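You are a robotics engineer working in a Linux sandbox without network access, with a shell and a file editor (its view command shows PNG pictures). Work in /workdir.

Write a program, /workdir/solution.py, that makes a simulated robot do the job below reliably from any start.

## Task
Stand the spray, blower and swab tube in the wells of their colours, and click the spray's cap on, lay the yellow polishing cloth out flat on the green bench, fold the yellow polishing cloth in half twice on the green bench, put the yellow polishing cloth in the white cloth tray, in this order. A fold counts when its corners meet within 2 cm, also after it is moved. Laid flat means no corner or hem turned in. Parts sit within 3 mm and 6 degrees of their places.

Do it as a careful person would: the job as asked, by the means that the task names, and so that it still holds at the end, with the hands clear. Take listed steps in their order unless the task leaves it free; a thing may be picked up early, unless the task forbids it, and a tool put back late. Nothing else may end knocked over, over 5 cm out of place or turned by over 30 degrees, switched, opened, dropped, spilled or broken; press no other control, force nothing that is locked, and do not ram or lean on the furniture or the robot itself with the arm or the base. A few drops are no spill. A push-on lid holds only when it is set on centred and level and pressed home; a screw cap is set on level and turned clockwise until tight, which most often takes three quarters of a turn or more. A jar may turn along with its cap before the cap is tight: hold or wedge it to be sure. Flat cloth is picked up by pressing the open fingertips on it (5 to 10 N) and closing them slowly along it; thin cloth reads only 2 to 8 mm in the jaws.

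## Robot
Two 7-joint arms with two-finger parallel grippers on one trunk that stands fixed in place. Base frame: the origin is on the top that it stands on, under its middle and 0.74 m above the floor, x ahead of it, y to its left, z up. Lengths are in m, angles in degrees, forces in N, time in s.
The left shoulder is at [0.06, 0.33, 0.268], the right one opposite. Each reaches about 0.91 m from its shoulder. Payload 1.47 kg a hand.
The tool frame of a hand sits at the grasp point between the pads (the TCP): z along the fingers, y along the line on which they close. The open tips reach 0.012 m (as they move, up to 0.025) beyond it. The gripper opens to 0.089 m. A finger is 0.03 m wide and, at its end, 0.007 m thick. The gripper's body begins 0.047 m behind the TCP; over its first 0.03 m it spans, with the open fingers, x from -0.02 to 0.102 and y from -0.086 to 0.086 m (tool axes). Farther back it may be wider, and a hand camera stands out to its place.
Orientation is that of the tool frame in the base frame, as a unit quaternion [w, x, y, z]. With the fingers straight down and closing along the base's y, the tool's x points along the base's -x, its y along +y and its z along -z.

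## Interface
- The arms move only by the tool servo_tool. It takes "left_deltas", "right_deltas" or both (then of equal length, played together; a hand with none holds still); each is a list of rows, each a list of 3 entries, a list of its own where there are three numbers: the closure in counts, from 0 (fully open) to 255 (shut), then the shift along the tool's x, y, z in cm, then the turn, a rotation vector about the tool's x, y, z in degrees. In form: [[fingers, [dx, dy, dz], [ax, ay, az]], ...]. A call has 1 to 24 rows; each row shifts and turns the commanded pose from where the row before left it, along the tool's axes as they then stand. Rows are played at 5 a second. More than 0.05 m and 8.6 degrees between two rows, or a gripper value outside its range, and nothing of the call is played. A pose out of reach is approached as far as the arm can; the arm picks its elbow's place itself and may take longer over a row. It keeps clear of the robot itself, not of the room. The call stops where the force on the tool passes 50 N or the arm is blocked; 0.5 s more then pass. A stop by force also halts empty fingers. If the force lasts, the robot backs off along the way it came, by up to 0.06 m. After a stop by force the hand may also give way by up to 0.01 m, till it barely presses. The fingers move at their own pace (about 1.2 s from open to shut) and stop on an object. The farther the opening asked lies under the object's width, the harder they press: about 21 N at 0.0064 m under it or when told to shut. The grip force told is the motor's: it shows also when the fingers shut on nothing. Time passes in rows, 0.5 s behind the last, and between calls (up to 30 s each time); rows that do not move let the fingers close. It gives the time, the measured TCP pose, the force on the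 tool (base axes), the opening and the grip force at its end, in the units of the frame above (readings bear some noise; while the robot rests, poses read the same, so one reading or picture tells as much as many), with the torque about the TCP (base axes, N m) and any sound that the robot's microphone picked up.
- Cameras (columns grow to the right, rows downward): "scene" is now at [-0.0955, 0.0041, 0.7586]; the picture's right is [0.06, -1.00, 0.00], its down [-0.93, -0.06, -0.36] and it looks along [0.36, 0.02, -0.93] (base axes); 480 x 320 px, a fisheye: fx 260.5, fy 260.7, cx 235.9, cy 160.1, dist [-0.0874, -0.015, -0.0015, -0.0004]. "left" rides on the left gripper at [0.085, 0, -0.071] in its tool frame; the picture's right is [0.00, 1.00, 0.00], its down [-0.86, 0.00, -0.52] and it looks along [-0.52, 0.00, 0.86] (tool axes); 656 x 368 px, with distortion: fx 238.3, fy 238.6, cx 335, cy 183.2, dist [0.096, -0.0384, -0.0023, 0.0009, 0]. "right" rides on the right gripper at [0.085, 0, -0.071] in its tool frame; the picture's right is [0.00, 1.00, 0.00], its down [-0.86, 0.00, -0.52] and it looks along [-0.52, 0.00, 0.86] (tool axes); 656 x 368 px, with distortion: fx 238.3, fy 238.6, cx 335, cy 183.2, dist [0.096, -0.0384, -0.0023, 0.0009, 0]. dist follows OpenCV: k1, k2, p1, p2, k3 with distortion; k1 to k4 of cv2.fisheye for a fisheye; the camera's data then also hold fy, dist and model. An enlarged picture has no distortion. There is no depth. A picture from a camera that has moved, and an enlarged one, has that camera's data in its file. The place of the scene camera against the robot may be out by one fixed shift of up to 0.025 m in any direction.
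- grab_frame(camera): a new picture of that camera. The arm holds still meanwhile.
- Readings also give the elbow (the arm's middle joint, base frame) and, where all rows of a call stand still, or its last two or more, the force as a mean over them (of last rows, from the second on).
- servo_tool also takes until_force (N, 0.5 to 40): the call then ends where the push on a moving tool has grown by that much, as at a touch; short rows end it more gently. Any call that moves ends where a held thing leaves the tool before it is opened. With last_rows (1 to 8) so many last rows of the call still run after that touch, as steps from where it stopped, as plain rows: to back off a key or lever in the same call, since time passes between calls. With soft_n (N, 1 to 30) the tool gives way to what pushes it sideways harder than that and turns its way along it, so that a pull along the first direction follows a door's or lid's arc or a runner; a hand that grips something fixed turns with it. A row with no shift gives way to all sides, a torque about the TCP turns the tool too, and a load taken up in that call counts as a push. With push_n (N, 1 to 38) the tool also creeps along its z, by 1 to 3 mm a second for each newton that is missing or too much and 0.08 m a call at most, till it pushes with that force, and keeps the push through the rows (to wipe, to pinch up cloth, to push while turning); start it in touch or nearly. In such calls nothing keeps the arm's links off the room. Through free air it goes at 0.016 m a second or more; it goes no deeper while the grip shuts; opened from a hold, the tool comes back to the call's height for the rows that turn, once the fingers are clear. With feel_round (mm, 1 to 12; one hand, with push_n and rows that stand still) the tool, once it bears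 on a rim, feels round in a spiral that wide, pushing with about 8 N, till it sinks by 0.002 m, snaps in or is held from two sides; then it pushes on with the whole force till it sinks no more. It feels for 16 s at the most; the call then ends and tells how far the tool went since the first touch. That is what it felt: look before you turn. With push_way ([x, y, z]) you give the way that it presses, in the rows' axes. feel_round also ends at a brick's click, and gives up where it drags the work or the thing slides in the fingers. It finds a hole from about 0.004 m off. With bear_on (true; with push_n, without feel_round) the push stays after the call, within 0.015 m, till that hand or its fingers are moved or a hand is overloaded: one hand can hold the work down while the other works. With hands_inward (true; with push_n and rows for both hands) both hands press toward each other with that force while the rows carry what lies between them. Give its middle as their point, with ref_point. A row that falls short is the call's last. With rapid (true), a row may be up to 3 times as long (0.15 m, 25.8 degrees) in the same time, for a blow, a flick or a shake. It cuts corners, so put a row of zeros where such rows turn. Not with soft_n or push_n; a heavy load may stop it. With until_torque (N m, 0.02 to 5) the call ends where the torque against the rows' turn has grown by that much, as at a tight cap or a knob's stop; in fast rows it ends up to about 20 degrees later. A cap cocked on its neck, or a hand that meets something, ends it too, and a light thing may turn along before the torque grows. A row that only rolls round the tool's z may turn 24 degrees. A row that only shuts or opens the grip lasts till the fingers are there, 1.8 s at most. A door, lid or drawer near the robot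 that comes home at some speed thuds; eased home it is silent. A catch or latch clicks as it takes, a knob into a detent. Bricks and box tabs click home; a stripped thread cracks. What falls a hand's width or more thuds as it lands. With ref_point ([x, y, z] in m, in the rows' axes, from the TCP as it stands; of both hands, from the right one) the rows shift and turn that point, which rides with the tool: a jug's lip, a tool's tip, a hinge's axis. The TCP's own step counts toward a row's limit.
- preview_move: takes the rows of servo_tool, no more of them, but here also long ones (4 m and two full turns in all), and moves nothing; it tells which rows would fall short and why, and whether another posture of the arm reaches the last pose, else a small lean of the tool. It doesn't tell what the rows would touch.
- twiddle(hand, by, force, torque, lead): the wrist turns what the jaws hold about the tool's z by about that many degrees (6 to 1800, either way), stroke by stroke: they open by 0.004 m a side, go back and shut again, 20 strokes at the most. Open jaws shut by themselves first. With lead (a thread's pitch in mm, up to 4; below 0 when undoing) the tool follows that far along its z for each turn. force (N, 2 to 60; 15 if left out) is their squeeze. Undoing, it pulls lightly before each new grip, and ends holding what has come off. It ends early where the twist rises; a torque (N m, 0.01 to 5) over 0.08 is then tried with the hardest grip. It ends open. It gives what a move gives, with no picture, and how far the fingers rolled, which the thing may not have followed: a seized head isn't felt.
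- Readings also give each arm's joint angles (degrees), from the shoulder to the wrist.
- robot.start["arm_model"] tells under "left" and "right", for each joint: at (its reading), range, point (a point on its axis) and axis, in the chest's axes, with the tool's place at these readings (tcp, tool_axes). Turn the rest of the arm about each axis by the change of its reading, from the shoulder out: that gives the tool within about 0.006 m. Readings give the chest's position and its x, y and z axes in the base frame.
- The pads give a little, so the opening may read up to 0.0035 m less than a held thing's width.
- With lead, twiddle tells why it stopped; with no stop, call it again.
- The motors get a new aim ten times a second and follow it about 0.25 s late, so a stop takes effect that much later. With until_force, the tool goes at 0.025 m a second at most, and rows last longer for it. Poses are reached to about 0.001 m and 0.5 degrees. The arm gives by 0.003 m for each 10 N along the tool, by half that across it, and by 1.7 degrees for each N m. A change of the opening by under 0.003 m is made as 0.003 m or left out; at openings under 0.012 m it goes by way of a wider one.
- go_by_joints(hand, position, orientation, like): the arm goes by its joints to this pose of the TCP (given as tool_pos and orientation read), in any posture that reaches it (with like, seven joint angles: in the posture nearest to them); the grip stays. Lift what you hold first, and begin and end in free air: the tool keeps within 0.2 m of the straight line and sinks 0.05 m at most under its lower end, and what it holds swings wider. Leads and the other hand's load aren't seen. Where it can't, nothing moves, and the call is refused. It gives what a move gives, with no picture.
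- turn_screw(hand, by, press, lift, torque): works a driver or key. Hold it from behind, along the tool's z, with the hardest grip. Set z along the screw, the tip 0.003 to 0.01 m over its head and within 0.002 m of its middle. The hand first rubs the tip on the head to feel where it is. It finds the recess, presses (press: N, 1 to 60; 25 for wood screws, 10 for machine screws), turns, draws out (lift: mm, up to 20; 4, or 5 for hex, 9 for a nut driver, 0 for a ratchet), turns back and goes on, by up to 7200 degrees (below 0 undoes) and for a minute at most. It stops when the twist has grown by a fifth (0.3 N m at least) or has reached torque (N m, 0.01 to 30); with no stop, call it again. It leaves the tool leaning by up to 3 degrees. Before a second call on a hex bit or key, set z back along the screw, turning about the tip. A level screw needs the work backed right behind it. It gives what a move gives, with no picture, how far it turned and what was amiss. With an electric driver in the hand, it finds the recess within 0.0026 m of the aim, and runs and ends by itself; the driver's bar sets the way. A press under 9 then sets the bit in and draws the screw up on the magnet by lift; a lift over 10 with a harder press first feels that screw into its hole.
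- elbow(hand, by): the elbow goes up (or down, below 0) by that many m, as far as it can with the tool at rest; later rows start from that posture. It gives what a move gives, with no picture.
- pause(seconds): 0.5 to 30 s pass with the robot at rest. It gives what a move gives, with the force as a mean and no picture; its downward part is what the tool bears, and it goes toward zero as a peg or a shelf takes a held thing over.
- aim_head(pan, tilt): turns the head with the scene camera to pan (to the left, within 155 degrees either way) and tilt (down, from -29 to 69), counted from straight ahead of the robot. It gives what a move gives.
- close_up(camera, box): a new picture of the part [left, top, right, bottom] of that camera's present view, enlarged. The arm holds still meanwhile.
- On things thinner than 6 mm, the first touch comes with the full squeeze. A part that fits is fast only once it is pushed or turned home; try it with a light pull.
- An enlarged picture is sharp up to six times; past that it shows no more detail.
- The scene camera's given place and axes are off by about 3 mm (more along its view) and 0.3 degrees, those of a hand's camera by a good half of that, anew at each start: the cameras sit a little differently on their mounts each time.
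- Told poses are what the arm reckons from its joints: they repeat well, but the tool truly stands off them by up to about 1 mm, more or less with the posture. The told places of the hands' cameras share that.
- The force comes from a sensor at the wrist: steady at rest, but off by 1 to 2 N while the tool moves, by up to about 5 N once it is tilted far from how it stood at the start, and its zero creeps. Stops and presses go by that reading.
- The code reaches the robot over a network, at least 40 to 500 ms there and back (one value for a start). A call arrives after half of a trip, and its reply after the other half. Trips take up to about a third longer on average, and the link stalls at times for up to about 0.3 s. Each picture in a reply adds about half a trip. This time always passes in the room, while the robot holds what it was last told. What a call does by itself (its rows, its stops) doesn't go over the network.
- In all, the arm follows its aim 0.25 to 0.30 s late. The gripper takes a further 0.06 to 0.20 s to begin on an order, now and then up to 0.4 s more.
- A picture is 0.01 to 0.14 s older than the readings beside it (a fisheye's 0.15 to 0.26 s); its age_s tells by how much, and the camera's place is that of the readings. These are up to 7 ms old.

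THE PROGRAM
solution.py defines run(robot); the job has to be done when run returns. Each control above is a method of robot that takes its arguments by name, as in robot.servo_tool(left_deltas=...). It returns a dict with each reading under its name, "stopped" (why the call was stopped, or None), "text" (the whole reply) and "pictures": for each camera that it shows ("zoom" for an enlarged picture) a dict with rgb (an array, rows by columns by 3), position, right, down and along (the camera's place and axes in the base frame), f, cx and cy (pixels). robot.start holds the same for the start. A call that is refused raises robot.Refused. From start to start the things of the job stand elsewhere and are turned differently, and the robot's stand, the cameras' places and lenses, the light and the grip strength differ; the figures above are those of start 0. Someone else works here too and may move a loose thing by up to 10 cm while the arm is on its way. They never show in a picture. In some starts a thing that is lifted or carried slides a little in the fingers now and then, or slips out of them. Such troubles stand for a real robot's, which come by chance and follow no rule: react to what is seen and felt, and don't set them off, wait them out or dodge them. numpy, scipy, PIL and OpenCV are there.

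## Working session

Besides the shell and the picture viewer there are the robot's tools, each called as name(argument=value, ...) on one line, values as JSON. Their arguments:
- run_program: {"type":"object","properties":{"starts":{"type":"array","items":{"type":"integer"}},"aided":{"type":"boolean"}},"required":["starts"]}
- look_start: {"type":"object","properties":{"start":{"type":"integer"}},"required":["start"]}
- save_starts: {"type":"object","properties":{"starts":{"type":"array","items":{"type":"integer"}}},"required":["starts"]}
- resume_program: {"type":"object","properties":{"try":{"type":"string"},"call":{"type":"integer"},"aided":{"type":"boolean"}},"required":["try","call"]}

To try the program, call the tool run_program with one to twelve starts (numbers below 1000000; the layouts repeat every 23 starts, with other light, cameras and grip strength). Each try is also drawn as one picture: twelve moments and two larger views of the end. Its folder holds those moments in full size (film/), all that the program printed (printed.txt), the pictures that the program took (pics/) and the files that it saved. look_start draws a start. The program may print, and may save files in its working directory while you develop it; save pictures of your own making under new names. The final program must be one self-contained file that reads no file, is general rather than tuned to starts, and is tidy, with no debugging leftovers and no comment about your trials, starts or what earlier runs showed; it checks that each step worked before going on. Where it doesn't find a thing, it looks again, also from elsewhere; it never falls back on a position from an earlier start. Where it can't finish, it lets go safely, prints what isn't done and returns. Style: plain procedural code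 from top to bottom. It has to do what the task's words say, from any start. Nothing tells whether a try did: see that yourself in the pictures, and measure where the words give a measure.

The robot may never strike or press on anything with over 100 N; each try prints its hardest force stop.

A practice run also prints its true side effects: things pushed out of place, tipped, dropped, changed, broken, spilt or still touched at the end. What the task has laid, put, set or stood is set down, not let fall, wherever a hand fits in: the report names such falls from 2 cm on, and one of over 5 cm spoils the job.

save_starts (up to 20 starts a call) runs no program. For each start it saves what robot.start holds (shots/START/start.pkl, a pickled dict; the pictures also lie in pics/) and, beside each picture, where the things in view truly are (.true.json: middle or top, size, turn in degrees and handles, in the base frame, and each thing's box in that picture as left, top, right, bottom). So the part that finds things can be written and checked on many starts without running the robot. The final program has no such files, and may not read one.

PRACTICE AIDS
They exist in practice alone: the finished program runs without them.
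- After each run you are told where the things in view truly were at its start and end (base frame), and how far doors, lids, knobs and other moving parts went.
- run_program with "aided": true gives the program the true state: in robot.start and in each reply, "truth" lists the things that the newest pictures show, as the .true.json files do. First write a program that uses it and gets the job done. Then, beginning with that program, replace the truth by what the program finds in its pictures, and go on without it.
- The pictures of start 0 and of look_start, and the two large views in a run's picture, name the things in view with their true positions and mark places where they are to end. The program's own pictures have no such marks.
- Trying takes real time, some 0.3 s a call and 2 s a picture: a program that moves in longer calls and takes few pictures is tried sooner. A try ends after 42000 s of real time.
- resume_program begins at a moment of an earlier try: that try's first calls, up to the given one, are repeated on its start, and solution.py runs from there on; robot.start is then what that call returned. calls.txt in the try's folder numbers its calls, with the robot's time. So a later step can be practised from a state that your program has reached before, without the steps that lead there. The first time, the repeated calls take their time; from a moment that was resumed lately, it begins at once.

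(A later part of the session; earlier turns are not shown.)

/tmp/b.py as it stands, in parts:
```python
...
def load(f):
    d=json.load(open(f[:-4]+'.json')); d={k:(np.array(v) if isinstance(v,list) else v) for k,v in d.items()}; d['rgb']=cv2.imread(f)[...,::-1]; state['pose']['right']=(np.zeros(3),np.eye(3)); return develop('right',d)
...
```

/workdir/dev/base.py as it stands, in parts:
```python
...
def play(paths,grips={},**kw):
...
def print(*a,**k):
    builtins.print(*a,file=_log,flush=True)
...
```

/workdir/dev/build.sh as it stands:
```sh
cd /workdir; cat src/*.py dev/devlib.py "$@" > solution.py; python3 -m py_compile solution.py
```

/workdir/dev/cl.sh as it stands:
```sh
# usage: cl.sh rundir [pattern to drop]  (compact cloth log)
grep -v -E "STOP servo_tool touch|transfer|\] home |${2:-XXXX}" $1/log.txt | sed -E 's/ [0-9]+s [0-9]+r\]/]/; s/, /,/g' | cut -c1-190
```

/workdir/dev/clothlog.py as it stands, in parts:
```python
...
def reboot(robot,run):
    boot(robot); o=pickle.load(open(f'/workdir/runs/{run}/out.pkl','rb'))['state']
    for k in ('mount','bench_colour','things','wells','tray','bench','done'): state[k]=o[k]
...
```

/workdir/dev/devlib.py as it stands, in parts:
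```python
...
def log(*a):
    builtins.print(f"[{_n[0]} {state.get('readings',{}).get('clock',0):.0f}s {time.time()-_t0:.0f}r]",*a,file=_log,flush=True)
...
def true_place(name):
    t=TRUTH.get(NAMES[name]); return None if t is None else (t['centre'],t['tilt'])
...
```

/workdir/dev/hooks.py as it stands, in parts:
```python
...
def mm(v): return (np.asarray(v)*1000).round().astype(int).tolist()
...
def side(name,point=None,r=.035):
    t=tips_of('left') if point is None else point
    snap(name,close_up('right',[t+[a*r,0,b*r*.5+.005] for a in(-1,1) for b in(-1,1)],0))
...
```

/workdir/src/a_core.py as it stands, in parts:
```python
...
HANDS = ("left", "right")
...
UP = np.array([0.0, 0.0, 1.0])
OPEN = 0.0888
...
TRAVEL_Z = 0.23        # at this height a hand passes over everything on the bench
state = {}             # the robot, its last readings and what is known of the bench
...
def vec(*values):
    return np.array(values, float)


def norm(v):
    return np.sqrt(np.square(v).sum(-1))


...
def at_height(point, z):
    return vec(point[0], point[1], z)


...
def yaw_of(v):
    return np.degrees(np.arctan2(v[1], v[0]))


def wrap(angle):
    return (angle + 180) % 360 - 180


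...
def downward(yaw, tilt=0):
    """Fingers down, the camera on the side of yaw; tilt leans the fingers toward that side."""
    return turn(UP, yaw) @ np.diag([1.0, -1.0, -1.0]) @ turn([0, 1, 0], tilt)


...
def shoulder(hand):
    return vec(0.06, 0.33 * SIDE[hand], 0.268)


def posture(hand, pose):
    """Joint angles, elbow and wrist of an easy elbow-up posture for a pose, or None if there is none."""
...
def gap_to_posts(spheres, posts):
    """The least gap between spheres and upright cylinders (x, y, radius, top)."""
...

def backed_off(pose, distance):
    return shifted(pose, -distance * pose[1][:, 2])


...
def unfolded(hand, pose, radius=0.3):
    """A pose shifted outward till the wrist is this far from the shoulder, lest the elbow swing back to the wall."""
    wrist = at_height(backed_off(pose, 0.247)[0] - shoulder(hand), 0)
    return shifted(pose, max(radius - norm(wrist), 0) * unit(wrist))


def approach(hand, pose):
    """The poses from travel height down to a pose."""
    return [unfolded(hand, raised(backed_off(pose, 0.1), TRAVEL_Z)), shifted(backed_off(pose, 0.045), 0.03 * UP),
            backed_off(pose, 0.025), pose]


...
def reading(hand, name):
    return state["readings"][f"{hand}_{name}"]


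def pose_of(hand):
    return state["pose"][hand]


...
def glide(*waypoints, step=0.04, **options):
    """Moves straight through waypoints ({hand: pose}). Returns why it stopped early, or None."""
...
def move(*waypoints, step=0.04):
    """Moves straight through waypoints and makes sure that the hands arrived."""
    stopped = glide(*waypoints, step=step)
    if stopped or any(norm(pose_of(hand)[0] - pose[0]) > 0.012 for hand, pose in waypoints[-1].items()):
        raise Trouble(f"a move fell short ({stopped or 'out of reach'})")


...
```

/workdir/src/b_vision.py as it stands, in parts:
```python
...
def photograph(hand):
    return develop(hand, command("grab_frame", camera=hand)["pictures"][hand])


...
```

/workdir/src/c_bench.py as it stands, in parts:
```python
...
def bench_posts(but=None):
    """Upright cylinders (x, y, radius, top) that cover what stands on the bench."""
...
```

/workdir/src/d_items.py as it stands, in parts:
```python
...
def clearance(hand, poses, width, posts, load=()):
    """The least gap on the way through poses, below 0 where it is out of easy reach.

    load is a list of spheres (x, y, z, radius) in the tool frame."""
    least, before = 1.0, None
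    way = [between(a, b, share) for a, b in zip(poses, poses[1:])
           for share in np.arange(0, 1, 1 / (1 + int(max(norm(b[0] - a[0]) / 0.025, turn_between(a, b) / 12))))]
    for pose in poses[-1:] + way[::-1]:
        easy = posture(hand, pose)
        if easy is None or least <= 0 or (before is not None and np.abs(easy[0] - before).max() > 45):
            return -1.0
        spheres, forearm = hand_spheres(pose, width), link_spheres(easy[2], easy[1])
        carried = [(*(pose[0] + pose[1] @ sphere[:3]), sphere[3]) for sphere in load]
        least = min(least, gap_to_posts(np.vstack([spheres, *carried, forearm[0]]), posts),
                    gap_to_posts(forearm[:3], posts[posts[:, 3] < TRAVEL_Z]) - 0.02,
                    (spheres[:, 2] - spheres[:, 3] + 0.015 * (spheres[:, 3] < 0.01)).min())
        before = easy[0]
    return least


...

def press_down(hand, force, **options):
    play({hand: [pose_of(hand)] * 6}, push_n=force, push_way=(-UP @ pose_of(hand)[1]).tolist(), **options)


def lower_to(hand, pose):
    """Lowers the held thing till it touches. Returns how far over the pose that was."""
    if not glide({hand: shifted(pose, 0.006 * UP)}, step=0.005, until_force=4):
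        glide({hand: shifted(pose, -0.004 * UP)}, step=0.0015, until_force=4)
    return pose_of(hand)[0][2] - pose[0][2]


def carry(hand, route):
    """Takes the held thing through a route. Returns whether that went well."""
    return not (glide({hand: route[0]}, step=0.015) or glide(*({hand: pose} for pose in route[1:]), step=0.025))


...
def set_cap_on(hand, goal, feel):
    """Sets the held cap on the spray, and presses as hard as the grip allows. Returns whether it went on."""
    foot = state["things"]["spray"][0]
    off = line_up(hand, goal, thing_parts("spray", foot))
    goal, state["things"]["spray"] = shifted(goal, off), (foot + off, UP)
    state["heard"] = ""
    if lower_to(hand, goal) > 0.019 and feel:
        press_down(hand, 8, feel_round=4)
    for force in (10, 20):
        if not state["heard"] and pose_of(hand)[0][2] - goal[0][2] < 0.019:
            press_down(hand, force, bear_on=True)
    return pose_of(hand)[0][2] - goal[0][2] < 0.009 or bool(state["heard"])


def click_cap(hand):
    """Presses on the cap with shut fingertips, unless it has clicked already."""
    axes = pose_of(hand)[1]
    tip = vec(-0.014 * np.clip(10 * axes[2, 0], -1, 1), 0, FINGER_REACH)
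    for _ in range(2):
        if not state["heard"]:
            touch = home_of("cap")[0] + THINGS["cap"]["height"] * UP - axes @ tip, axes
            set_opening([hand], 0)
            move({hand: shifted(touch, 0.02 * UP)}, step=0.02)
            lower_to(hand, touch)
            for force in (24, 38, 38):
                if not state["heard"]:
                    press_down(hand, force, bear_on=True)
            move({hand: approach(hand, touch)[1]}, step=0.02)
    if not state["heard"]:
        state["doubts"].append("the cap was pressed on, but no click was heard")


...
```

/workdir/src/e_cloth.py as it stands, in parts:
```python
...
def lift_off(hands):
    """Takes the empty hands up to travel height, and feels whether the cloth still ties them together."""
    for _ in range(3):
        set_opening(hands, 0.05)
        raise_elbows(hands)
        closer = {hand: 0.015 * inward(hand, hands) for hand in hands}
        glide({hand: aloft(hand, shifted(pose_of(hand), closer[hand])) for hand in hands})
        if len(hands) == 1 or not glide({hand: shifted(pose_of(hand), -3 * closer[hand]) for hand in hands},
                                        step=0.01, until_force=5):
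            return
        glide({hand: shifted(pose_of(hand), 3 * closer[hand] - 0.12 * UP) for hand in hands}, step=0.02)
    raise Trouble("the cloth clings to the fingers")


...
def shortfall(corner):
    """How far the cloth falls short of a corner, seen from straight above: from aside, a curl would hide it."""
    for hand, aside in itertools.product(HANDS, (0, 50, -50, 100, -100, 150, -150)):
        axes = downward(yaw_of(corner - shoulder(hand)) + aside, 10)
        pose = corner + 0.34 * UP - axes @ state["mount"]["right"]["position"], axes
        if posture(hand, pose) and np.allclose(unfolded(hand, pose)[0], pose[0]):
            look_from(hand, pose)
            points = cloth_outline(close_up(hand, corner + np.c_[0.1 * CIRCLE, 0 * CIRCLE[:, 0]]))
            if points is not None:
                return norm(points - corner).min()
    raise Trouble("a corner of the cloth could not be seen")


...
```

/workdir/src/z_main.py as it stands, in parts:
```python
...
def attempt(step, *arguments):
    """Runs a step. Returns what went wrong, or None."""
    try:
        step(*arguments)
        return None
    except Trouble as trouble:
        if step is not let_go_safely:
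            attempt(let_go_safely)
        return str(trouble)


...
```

```bash
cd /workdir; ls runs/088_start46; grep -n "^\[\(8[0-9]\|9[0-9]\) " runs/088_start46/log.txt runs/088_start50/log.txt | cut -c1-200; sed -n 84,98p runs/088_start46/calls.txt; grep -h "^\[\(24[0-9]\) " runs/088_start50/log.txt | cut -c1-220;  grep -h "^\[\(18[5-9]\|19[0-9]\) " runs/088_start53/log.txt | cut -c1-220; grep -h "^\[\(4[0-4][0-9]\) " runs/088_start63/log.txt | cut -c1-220
```

```text
calls.txt
film.png
log.txt
out.pkl
printed.txt
solution.py
views.png
runs/088_start46/log.txt:13:[80 113s 108r] line_up [0.9 0.8] [ 240.1 -198.7]
runs/088_start46/log.txt:14:[82 118s 114r] STOP servo_tool stopped in row 5 (right hand): touch
runs/088_start46/log.txt:15:[85 123s 120r] transfer (cap,(right,0,-20,0)) -> True
runs/088_start46/log.txt:16:[91 130s 127r] STOP servo_tool stopped in row 6 (right hand): touch
runs/088_start46/log.txt:17:[94 136s 132r] TROUBLE a move fell short (out of reach)
runs/088_start46/log.txt:18:[94 136s 153r] TROUBLE there is no room to grip the cap
runs/088_start46/log.txt:19:[94 136s 153r] == spread
runs/088_start50/log.txt:19:[81 131s 124r] ELBOW right [-0.071, -0.361, 0.5339] [17.6, -36.7, 11.5, 154.5, 0.2, 80.5, -19.5] [0.2425, -0.2484, 0.1835]
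runs/088_start50/log.txt:20:[81 131s 124r] line_up [-0.4 -0.9] [ 240.8 -250.5]
runs/088_start50/log.txt:21:[82 134s 128r] STOP servo_tool stopped in row 11 (right hand): touch
runs/088_start50/log.txt:22:[85 139s 135r] transfer (cap,(right,75,-20,45)) -> True
runs/088_start50/log.txt:23:[89 144s 138r] ELBOW right [-0.0709, -0.3611, 0.533] [17.6, -36.9, 10.8, 157.1, 0.3, 78.5, -19.7] [0.2377, -0.2533, 0.1695]
runs/088_start50/log.txt:24:[90 146s 140r] ELBOW right [-0.0682, -0.3602, 0.5349] [17.6, -36.1, 11.4, 159.1, 0.1, 75.3, -19.0] [0.2376, -0.2545, 0.1545]
runs/088_start50/log.txt:25:[91 148s 141r] ELBOW right [-0.063, -0.3581, 0.5371] [17.6, -35.1, 11.2, 159.3, 0.3, 74.5, -19.3] [0.2379, -0.2538, 0.1503]
runs/088_start50/log.txt:26:[91 148s 141r] STOP servo_tool stopped in row 6 (right hand): touch
runs/088_start50/log.txt:27:[92 150s 144r] ELBOW right [-0.0621, -0.358, 0.5378] [17.6, -34.8, 11.1, 159.3, 0.4, 73.4, -19.3] [0.2416, -0.2516, 0.1491]
runs/088_start50/log.txt:28:[93 152s 146r] ELBOW right [-0.0621, -0.358, 0.5378] [17.6, -34.7, 11.2, 159.3, 0.4, 72.8, -19.2] [0.2438, -0.2501, 0.1488]
runs/088_start50/log.txt:29:[94 154s 148r] ELBOW right [-0.0611, -0.358, 0.5382] [17.6, -34.7, 11.2, 159.3, 0.4, 72.8, -19.1] [0.2438, -0.2499, 0.1487]
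runs/088_start50/log.txt:30:[95 156s 150r] ELBOW right [-0.0669, -0.3599, 0.536] [17.6, -35.9, 10.8, 150.6, -0.1, 85.2, -19.7] [0.2434, -0.247, 0.2042]
runs/088_start50/log.txt:31:[95 156s 150r] TROUBLE a move fell short (out of reach)
runs/088_start50/log.txt:32:[95 156s 175r] TROUBLE there is no room to grip the cap
runs/088_start50/log.txt:33:[95 156s 175r] == spread
84 121.6 s servo_tool
85 122.9 s servo_tool
86 124.4 s servo_tool
87 124.5 s close_up
88 126.2 s servo_tool
89 127.3 s servo_tool
90 128.6 s servo_tool
91 130.4 s servo_tool
92 132.3 s servo_tool
93 134.2 s servo_tool
94 135.7 s servo_tool
95 157.5 s servo_tool
96 159.2 s go_by_joints
97 162.0 s go_by_joints
98 162.2 s grab_frame
[245 546s 1380r] shape [293, 368, 290, 362] 13 open 0.98 [[208, 314], [208, 20], [576, 41], [569, 331]] miss [3, 6, 13, 4] off [3, 5, 10, 5]
[247 552s 1383r] TROUBLE go_by_joints was refused: it found no way there; nothing moved
[247 552s 1383r] == spread
[186 322s 682r] shape [296, 365, 283, 379] 8 open 0.97 [[236, -73], [531, -64], [526, 301], [243, 305]] miss [8, 5, 0, 2] off [7, 4, 3, 3]
[189 325s 685r] short 8 at [236, -73] true [2, 6, 1]
[192 326s 688r] short 6 at [531, -64] true [-4, 0, 1]
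[195 329s 691r] short 0 at [526, 301] true [1, 3, 7]
[197 334s 694r] TROUBLE go_by_joints was refused: it found no way there; nothing moved
[197 334s 694r] == spread
[403 807s 2316r] shape [377, 293, 351, 271] 14 open 0.92 [[180, 29], [556, 1], [564, 294], [213, 298]] miss [6, 14, 2, 1] off [9, 10, 2, 5]
[406 810s 2319r] short 12 at [180, 29] true [9, -3, 9]
[406 810s 2319r] STROKE [180, 29] 12
[415 827s 2344r] short 10 at [180, 29] true [7, -5, 7]
[415 827s 2344r] STROKE [180, 29] 10
[424 844s 2367r] short 8 at [180, 29] true [6, -5, 6]
[427 847s 2370r] short 12 at [556, 1] true [-7, 9, 1]
[427 847s 2370r] STROKE [556, 1] 12
[436 862s 2390r] short 6 at [556, 1] true [-1, 4, 1]
[439 864s 2392r] short 7 at [564, 294] true [-4, 1, 2]
[441 868s 2395r] TROUBLE go_by_joints was refused: it found no way there; nothing moved
[441 868s 2395r] == spread
[445 872s 2399r] shape [260, 379, 301, 358] 13 open 0.95 [[203, 283], [179, 24], [557, -1], [561, 300]] miss [7, 5, 10, 7] off [12, 7, 6, 5]
[447 878s 2403r] TROUBLE go_by_joints was refused: it found no way there; nothing moved
[447 878s 2403r] == spread
```

```bash
cd /workdir; python3 - <<'P'
p='src/a_core.py'; s=open(p).read()
s=s.replace('''def backed_off(pose, distance):''','''def other_arm(hand):
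    """An upright cylinder round the other arm's shoulder, which the robot does not let a hand swing into."""
    return *(shoulder(hand)[:2] * [1, -1]), 0.125, 1.0


def backed_off(pose, distance):''')
open(p,'w').write(s)
p='src/d_items.py'; s=open(p).read()
s=s.replace('''                    gap_to_posts(forearm[:3], posts[posts[:, 3] < TRAVEL_Z]) - 0.02,
''','''                    gap_to_posts(forearm[:3], posts[posts[:, 3] < TRAVEL_Z]) - 0.02,
                    gap_to_posts(spheres, other_arm(hand)),
''')
s=s.replace('''    return not (glide({hand: route[0]}, step=0.015) or glide(*({hand: pose} for pose in route[1:]), step=0.025))
''','''    first, *rest = ({hand: pose} for pose in route)
    return not (glide(first, step=0.015) or rest and glide(*rest, step=0.025))
''')
s=s.replace("            move({hand: approach(hand, touch)[1]}, step=0.02)\n","            glide({hand: approach(hand, touch)[1]}, step=0.02)\n")
open(p,'w').write(s)
p='src/e_cloth.py'; s=open(p).read()
s=s.replace('''    for hand, aside in itertools.product(HANDS, (0, 50, -50, 100, -100, 150, -150)):
        axes = downward(yaw_of(corner - shoulder(hand)) + aside, 10)
        pose = corner + 0.34 * UP - axes @ state["mount"]["right"]["position"], axes
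        if posture(hand, pose) and np.allclose(unfolded(hand, pose)[0], pose[0]):
''','''    for off, hand, tilt, aside in itertools.product((0.001, 0.04, 0.1), HANDS, (10, 30), (0, 50, -50, 100, -100, 150, -150)):
        axes = downward(yaw_of(corner - shoulder(hand)) + aside, tilt)
        above = corner + 0.34 * UP - axes @ state["mount"]["right"]["position"]
        pose = unfolded(hand, (above, axes))
        if norm(pose[0] - above) < off and clearance(hand, [pose], OPEN, bench_posts()) > 0.01:
''')
open(p,'w').write(s)
p='src/z_main.py'; s=open(p).read()
s=s.replace("    except Trouble as trouble:","    except (Trouble, ValueError, LookupError, cv2.error) as trouble:")
open(p,'w').write(s)
P
cat > /tmp/t.py <<'P'
exec(open('/workdir/dev/off.py').read())
o=pickle.load(open('runs/088_start50/out.pkl','rb'))['state']; state.update(o)
class Got(Exception): pass
def look_from(h,p): raise Got(h[0],p)
for x in (0.6,0.5,0.4,0.3,0.25,0.2,0.15,0.1):
    row=[]
    for y in (-0.12,-0.05,0.05,0.15,0.2,0.25,0.3,0.35,0.4,0.45):
        c=vec(x,y,0)
        try: shortfall(c)
        except Got as g:
            h,p=g.args; cam=p[0]+p[1]@state['mount']['right']['position']; row.append(f"{h}{round(np.degrees(np.arcsin(p[1][2,0]))):3d}{round(wrap(yaw_of(p[1][:,0])-yaw_of(c-shoulder({'l':'left','r':'right'}[h])))):5d}{round(1000*norm((cam-c)[:2])):3d}")
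        except Trouble: row.append('    FAIL    ')
    print(x,' | '.join(row))
P
python3 /tmp/t.py; sed -n 82,96p runs/088_start50/calls.txt
cat > dev/e44.py <<'P'
_pd=press_down
def press_down(h,f,**o):
    _pd(h,f,**o); log('press',f,mm(pose_of(h)[0]),reading(h,'wrist_force'),reading(h,'torque'),state['heard']); photograph(h); log('   ',true_place('cap'),true_place('spray'))
def run(robot):
    reboot(robot,'088_start50'); photograph('right'); log(true_place('cap'),true_place('spray'),state['things']['spray'])
    click_cap('right')
P
sh dev/build.sh dev/clothlog.py dev/hooks.py dev/e44.py
```

```text
0.6 l 10    0  0 | l 10    0  0 | l 10    0  0 | l 10    0  0 | l 10    0  0 | l 10    0  0 | l 10    0  0 | l 10    0  0 | l 10    0  0 | l 10    0  0
0.5 l 10    0  0 | l 10    0  0 | l 10    0  0 | l 10    0  0 | l 10    0  0 | l 10    0  0 | l 10    0  0 | l 10    0  0 | l 10    0  0 | l 10    0  0
0.4 l 10    0  0 | l 10    0  0 | l 10    0  0 | l 10   50  0 | l 10   50  0 | l 10  100  0 | l 10  100  0 | l 10  100  0 | l 10  100  0 | l 10  -50  0
0.3 l 10    0  0 | l 10    0  0 | l 10   50  0 | l 10  100  0 | l 10  100  0 | l 10  150  0 | l 10  150  0 | l 10  150  0 | l 10  150  0 | l 10 -100  0
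0.25 l 10    0  0 | l 10    0  0 | l 10  100  0 | l 10  100  0 | l 10  150  0 | l 10  150  0 | l 30  150  0 | l 30  150  0 | l 10 -150  0 | l 10  150  0
0.2 l 10    0  0 | l 10  -50  0 | l 10  100  0 | l 10  150  0 | l 30  150  0 | r 30   50  0 | l 10  150 51 | l 30  100 68 | l 10 -150 38 | l 30  150  0
0.15 l 10    0  0 | l 10  -50  0 | l 10 -100  0 | l 10  150  0 | r 30   50  0 | l 10  150 74 | l 30  100 99 |     FAIL     | l 10 -150 80 | l 10 -100 96
0.1 l 10  -50  0 | l 10  -50  0 | l 10 -100  0 | l 30 -150  0 | l 10 -150 58 |     FAIL     |     FAIL     |     FAIL     |     FAIL     | l 10  150 68
82 133.8 s servo_tool
83 135.8 s servo_tool
84 137.9 s servo_tool
85 139.3 s servo_tool
86 140.8 s servo_tool
87 141.1 s close_up
88 142.9 s servo_tool
89 144.2 s servo_tool
90 145.7 s servo_tool
91 147.6 s servo_tool
92 149.8 s servo_tool
93 151.8 s servo_tool
94 153.9 s servo_tool
95 155.5 s servo_tool
96 181.4 s servo_tool
```

resume_program(try="088_start50", call=87, aided=true)

```text
start 50: the program ran to its end; ended at 167 s after 19 calls; force stops 0; side effects: none; picture: runs/089_start50/film.png
truly, at the start (base frame, m): cleaner spray middle [0.206, -0.367, 0.055], turned 13.0 degrees; dust blower middle [0.444, -0.379, 0.063], turned -36.0 degrees; swab tube middle [0.188, -0.285, 0.045], turned -39.0 degrees; spray cap middle [0.548, -0.372, 0.015], turned 70.0 degrees; yellow polishing cloth middle [0.316, 0.126, 0.017], its own corners [[0.398, 0.088, 0.001], [0.425, 0.158, 0.005], [0.233, 0.17, 0.002], [0.275, 0.018, 0.001]], 26% lying open; green bench top [0.21, 0.0, 0.0], turned 90.0 degrees; white cloth tray top [0.43, -0.22, 0.004], turned 90.0 degrees; white cloth tray middle [0.43, -0.22, 0.013], turned 90.0 degrees
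truly, at the end (base frame, m): cleaner spray middle [0.24, -0.25, 0.06], turned 12.0 degrees; dust blower middle [0.241, -0.185, 0.068], turned -35.0 degrees; swab tube middle [0.24, -0.126, 0.05], turned 96.0 degrees; spray cap middle [0.24, -0.25, 0.106], turned 40.0 degrees; yellow polishing cloth middle [0.316, 0.126, 0.017], its own corners [[0.398, 0.088, 0.001], [0.425, 0.158, 0.005], [0.233, 0.17, 0.002], [0.275, 0.018, 0.001]], 26% lying open; green bench top [0.21, 0.0, 0.0], turned 90.0 degrees; white cloth tray top [0.43, -0.22, 0.004], turned 90.0 degrees; white cloth tray middle [0.43, -0.22, 0.013], turned 90.0 degrees
```

```bash
cd /workdir; cat runs/089*/log.txt | grep -v ELBOW | cut -c1-200
```

```text
[1 141s 122r] ([0.24, -0.251, 0.108], 0) ([0.24, -0.251, 0.06], 0) (array([ 0.2408, -0.2505,  0.005 ]), array([0., 0., 1.]))
[5 148s 127r] STOP servo_tool stopped in row 6 (right hand): touch
[6 150s 129r] press 24 [242, -252, 149] [-2.0, -0.1, 23.7] [0.15, -0.07, -0.01] 
[7 150s 130r]     ([0.243, -0.249, 0.108], 8) ([0.241, -0.25, 0.06], 1)
[8 153s 133r] press 38 [244, -250, 149] [-2.3, -1.3, 37.5] [0.23, -0.11, -0.03] 
[9 153s 134r]     ([0.245, -0.248, 0.108], 9) ([0.242, -0.249, 0.061], 3)
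[10 155s 136r] press 38 [244, -250, 149] [-2.5, -1.4, 37.5] [0.18, -0.12, -0.02] 
[11 155s 137r]     ([0.245, -0.248, 0.108], 8) ([0.242, -0.249, 0.061], 2)
[16 163s 144r] STOP servo_tool stopped in row 6 (right hand): touch
[17 165s 146r] press 24 [242, -252, 149] [-1.9, -1.1, 23.9] [0.15, -0.08, -0.01] snap
[18 165s 147r]     ([0.244, -0.248, 0.107], 4) ([0.242, -0.249, 0.061], 2)
```

```bash
cd /workdir; python3 - <<'P'
p='src/d_items.py'; s=open(p).read()
old=s[s.index("def press_down(hand"):s.index("def lower_to(")]
s=s.replace(old,'''def press_down(hand, force, over=None, **options):
    """Presses straight down, where the hand is or over a point."""
    position, axes = pose_of(hand)
    pose = at_height(position if over is None else over, position[2]), axes
    play({hand: [pose] * 6}, push_n=force, push_way=(-UP @ axes).tolist(), **options)


def press_till_click(hand, forces):
    """Presses harder and harder till a click is heard, and makes up for the arm's giving way to the side."""
    over = pose_of(hand)[0]
    for force in forces:
        if not state["heard"]:
            press_down(hand, force, over, bear_on=True)


''')
s=s.replace('''    for force in (10, 20):
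        if not state["heard"] and pose_of(hand)[0][2] - goal[0][2] < 0.019:
            press_down(hand, force, bear_on=True)
''','''    if pose_of(hand)[0][2] - goal[0][2] < 0.019:
        press_till_click(hand, (10, 16, 22))
''')
s=s.replace('''            for force in (24, 38, 38):
                if not state["heard"]:
                    press_down(hand, force, bear_on=True)
''','''            press_till_click(hand, (10, 16, 22, 28, 33, 38, 38, 38))
''').replace('''    for _ in range(2):
        if not state["heard"]:
            touch''','''    for _ in range(3):
        if not state["heard"]:
            touch''')
open(p,'w').write(s)
p='src/e_cloth.py'; s=open(p).read()
s=s.replace("itertools.product((0.001, 0.04, 0.1), HANDS,","itertools.product((0.001, 0.04, 0.08, 0.2), HANDS,")
open(p,'w').write(s)
P
sed -i 's/def press_down(h,f,\*\*o):/def press_down(h,f,*a,**o):/; s/_pd(h,f,\*\*o)/_pd(h,f,*a,**o)/; s/mm(pose_of(h)\[0\])/pose_of(h)[0]/' dev/e44.py; sh dev/build.sh dev/clothlog.py dev/hooks.py dev/e44.py
```

```text
(no output)
```

resume_program(try="088_start50", call=87, aided=true)

```text
start 50: the program ran to its end; ended at 160 s after 14 calls; force stops 0; side effects: none; picture: runs/090_start50/film.png
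truly, at the start (base frame, m): cleaner spray middle [0.206, -0.367, 0.055], turned 13.0 degrees; dust blower middle [0.444, -0.379, 0.063], turned -36.0 degrees; swab tube middle [0.188, -0.285, 0.045], turned -39.0 degrees; spray cap middle [0.548, -0.372, 0.015], turned 70.0 degrees; yellow polishing cloth middle [0.316, 0.126, 0.017], its own corners [[0.398, 0.088, 0.001], [0.425, 0.158, 0.005], [0.233, 0.17, 0.002], [0.275, 0.018, 0.001]], 26% lying open; green bench top [0.21, 0.0, 0.0], turned 90.0 degrees; white cloth tray top [0.43, -0.22, 0.004], turned 90.0 degrees; white cloth tray middle [0.43, -0.22, 0.013], turned 90.0 degrees
truly, at the end (base frame, m): cleaner spray middle [0.24, -0.25, 0.06], turned 13.0 degrees; dust blower middle [0.241, -0.185, 0.068], turned -35.0 degrees; swab tube middle [0.24, -0.126, 0.05], turned 96.0 degrees; spray cap middle [0.24, -0.25, 0.106], turned 40.0 degrees; yellow polishing cloth middle [0.316, 0.126, 0.017], its own corners [[0.398, 0.088, 0.001], [0.425, 0.158, 0.005], [0.233, 0.17, 0.002], [0.275, 0.018, 0.001]], 26% lying open; green bench top [0.21, 0.0, 0.0], turned 90.0 degrees; white cloth tray top [0.43, -0.22, 0.004], turned 90.0 degrees; white cloth tray middle [0.43, -0.22, 0.013], turned 90.0 degrees; red test lead middle [0.258, 0.61, 0.003]; red plug middle [0.131, 0.584, 0.006], turned 90.0 degrees; yellow test lead middle [0.258, 0.726, 0.003]; red plug middle [0.131, 0.636, 0.006], turned 90.0 degrees; yellow plug middle [0.134, 0.7, 0.006], turned 90.0 degrees; yellow plug middle [0.134, 0.752, 0.006], turned 90.0 degrees
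```

```bash
cd /workdir; cat runs/090*/log.txt | grep -v ELBOW | cut -c1-200
```

```text
[1 141s 1r] ([0.24, -0.251, 0.108], 0) ([0.24, -0.251, 0.06], 0) (array([ 0.2408, -0.2505,  0.005 ]), array([0., 0., 1.]))
[5 148s 6r] STOP servo_tool stopped in row 6 (right hand): touch
[6 150s 8r] press 10 [ 0.2397 -0.2528  0.1498] [-1.0, -0.5, 9.8] [0.11, -0.02, -0.02] 
[7 150s 9r]     ([0.242, -0.25, 0.108], 1) ([0.241, -0.25, 0.06], 1)
[8 153s 12r] press 16 [ 0.239  -0.2526  0.1493] [-0.4, -0.6, 15.9] [0.09, -0.09, -0.01] 
[9 153s 13r]     ([0.241, -0.25, 0.107], 4) ([0.24, -0.251, 0.06], 0)
[10 155s 15r] press 22 [ 0.2388 -0.2536  0.1485] [0.7, -0.1, 20.1] [0.17, -0.13, -0.02] 
[11 155s 16r]     ([0.24, -0.25, 0.107], 4) ([0.24, -0.251, 0.06], 0)
[12 158s 18r] press 28 [ 0.2379 -0.2534  0.1481] [-1.9, -1.8, 28.3] [0.12, -0.11, -0.01] snap
[13 158s 19r]     ([0.24, -0.25, 0.106], 2) ([0.24, -0.25, 0.06], 0)
```

```bash
cd /workdir; sh dev/cl.sh runs/088_start63 | head -70 | cut -c1-170; python3 -c "
import cv2; im=cv2.imread('runs/088_start63/views.png'); print(im.shape); cv2.imwrite('/tmp/v.png',im[:900])"
```

```text
[21] line_up [ 0.5 -0.2] [ 238.8 -250.2]
[23] STOP servo_tool stopped in row 7 (right hand): touch
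[38] ELBOW right [-0.082,-0.3591,0.528] [18.0,-38.5,18.0,156.4,12.0,71.5,-3.7] [0.2422,-0.1836,0.174]
[40] ELBOW right [-0.0829,-0.36,0.527] [18.1,-38.9,18.0,156.7,12.1,71.1,-3.7] [0.2429,-0.1838,0.1739]
[40] line_up [0.2 0.1] [ 238.7 -185.8]
[42] STOP servo_tool stopped in row 7 (right hand): touch
[44] ELBOW right [-0.0762,-0.3569,0.531] [17.6,-37.3,17.6,154.0,11.4,72.8,-3.1] [0.2495,-0.1804,0.1844]
[60] line_up [ 0.4 -0.5] [ 239.3 -125.3]
[62] STOP servo_tool stopped in row 7 (right hand): touch
[78] ELBOW right [-0.0682,-0.3489,0.5359] [13.3,-35.7,11.7,153.8,3.7,81.4,-9.1] [0.2413,-0.2478,0.183]
[80] ELBOW right [-0.0679,-0.35,0.5359] [13.3,-35.7,11.2,153.9,3.7,81.3,-10.0] [0.2418,-0.249,0.1826]
[80] line_up [-0.3  0.3] [ 238.  -249.6]
[81] STOP servo_tool stopped in row 11 (right hand): touch
[88] ELBOW right [-0.0761,-0.3529,0.5319] [14.0,-37.4,11.1,157.3,4.1,79.0,-9.9] [0.2338,-0.2516,0.1685]
[89] ELBOW right [-0.0671,-0.3509,0.5361] [13.8,-35.6,11.4,158.5,4.1,76.4,-9.8] [0.2342,-0.2525,0.155]
[90] ELBOW right [-0.0672,-0.351,0.5372] [13.9,-35.5,11.4,159.2,4.2,75.3,-9.8] [0.2346,-0.2527,0.1507]
[90] STOP servo_tool stopped in row 5 (right hand): touch
[91] ELBOW right [-0.0661,-0.3501,0.5369] [13.9,-35.3,11.5,159.4,4.3,74.1,-9.7] [0.238,-0.2505,0.149]
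[92] ELBOW right [-0.0732,-0.3531,0.5338] [13.6,-36.8,10.2,149.9,3.5,86.4,-10.3] [0.2436,-0.2472,0.2108]
[92] == spread
[99] shape [136,177,201,136] 65 open 0.24 [[182,95],[294,19],[402,159],[213,227]] miss [7,22,15,20] off [90,46,15,43]
[105] pinch left 0.003
[117] shape [247,175,272,221] 46 open 0.39 [[286,245],[378,16],[511,130],[449,395]] miss [9,28,18,37] off [167,24,99,110]
[124] pinch right 0.0041
[131] pinch left 0.0392
[136] pinch left 0.0033
[138] STOP servo_tool stopped in row 11 (left hand): touch
[138] stretch 0.389
[151] shape [360,130,358,218] 18 open 0.59 [[338,313],[427,-37],[555,-14],[555,344]] miss [10,12,10,18] off [8,22,103,73]
[158] pinch left 0.003
[163] pinch right 0.0063
[165] STOP servo_tool stopped in row 15 (left hand): touch
[165] stretch 0.532
[178] shape [471,336,33,255] 53 open 0.52 [[337,414],[361,-57],[539,228],[542,262]] miss [23,1,15,14] off [23,16,22,39]
[185] pinch right 0.0037
[192] pinch left 0.0392
[197] pinch left 0.003
[199] STOP servo_tool stopped in row 3 (left hand): touch
[199] stretch 0.305
[212] shape [80,397,246,362] 85 open 0.61 [[188,288],[219,214],[580,49],[550,293]] miss [19,1,11,1] off [17,64,15,7]
[220] pinch right 0.003
[227] pinch left 0.0392
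[232] pinch left 0.003
[234] STOP servo_tool stopped in row 11 (right hand): touch
[234] stretch 0.464
[247] shape [118,194,446,305] 51 open 0.48 [[393,167],[400,49],[581,-19],[554,426]] miss [17,35,27,40] off [60,68,59,58]
[254] pinch left 0.003
[259] pinch right 0.0033
[261] STOP servo_tool stopped in row 6 (right hand): the held thing left the tool
[261] stretch 0.399
[263] set_down ({'left': (-1,0),'right': (1,0)},) the cloth slipped from the fingers
[275] shape [162,201,145,302] 53 open 0.28 [[286,355],[382,225],[583,236],[587,381]] miss [21,53,10,16] off [25,113,51,16]
[281] pinch left 0.0033
[293] shape [113,355,120,325] 49 open 0.33 [[321,30],[434,19],[493,369],[374,351]] miss [16,9,49,12] off [84,38,68,57]
[302] pinch right 0.0389
[307] pinch right 0.003
[312] pinch left 0.003
[314] STOP servo_tool stopped in row 12 (left hand): touch
[314] stretch 0.491
[316] set_down ({'right': (-1,0),'left': (1,0)},) the cloth slipped from the fingers
[328] shape [143,265,191,139] 30 open 0.28 [[309,23],[329,-118],[587,-60],[442,63]] miss [14,9,28,30] off [129,14,26,139]
[334] pinch left 0.0041
[347] shape [142,264,192,359] 34 open 0.43 [[257,108],[377,32],[511,260],[418,429]] miss [34,12,16,31] off [124,19,90,51]
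[354] pinch right 0.003
[359] pinch left 0.0022
[361] STOP servo_tool stopped in row 5 (left hand): touch
[361] stretch 0.346
[374] shape [267,128,357,376] 47 open 0.69 [[250,164],[400,-57],[509,10],[571,362]] miss [6,12,12,16] off [7,31,101,15]
[381] pinch left 0.003
[386] pinch right 0.003
(1200, 2000, 3)
```

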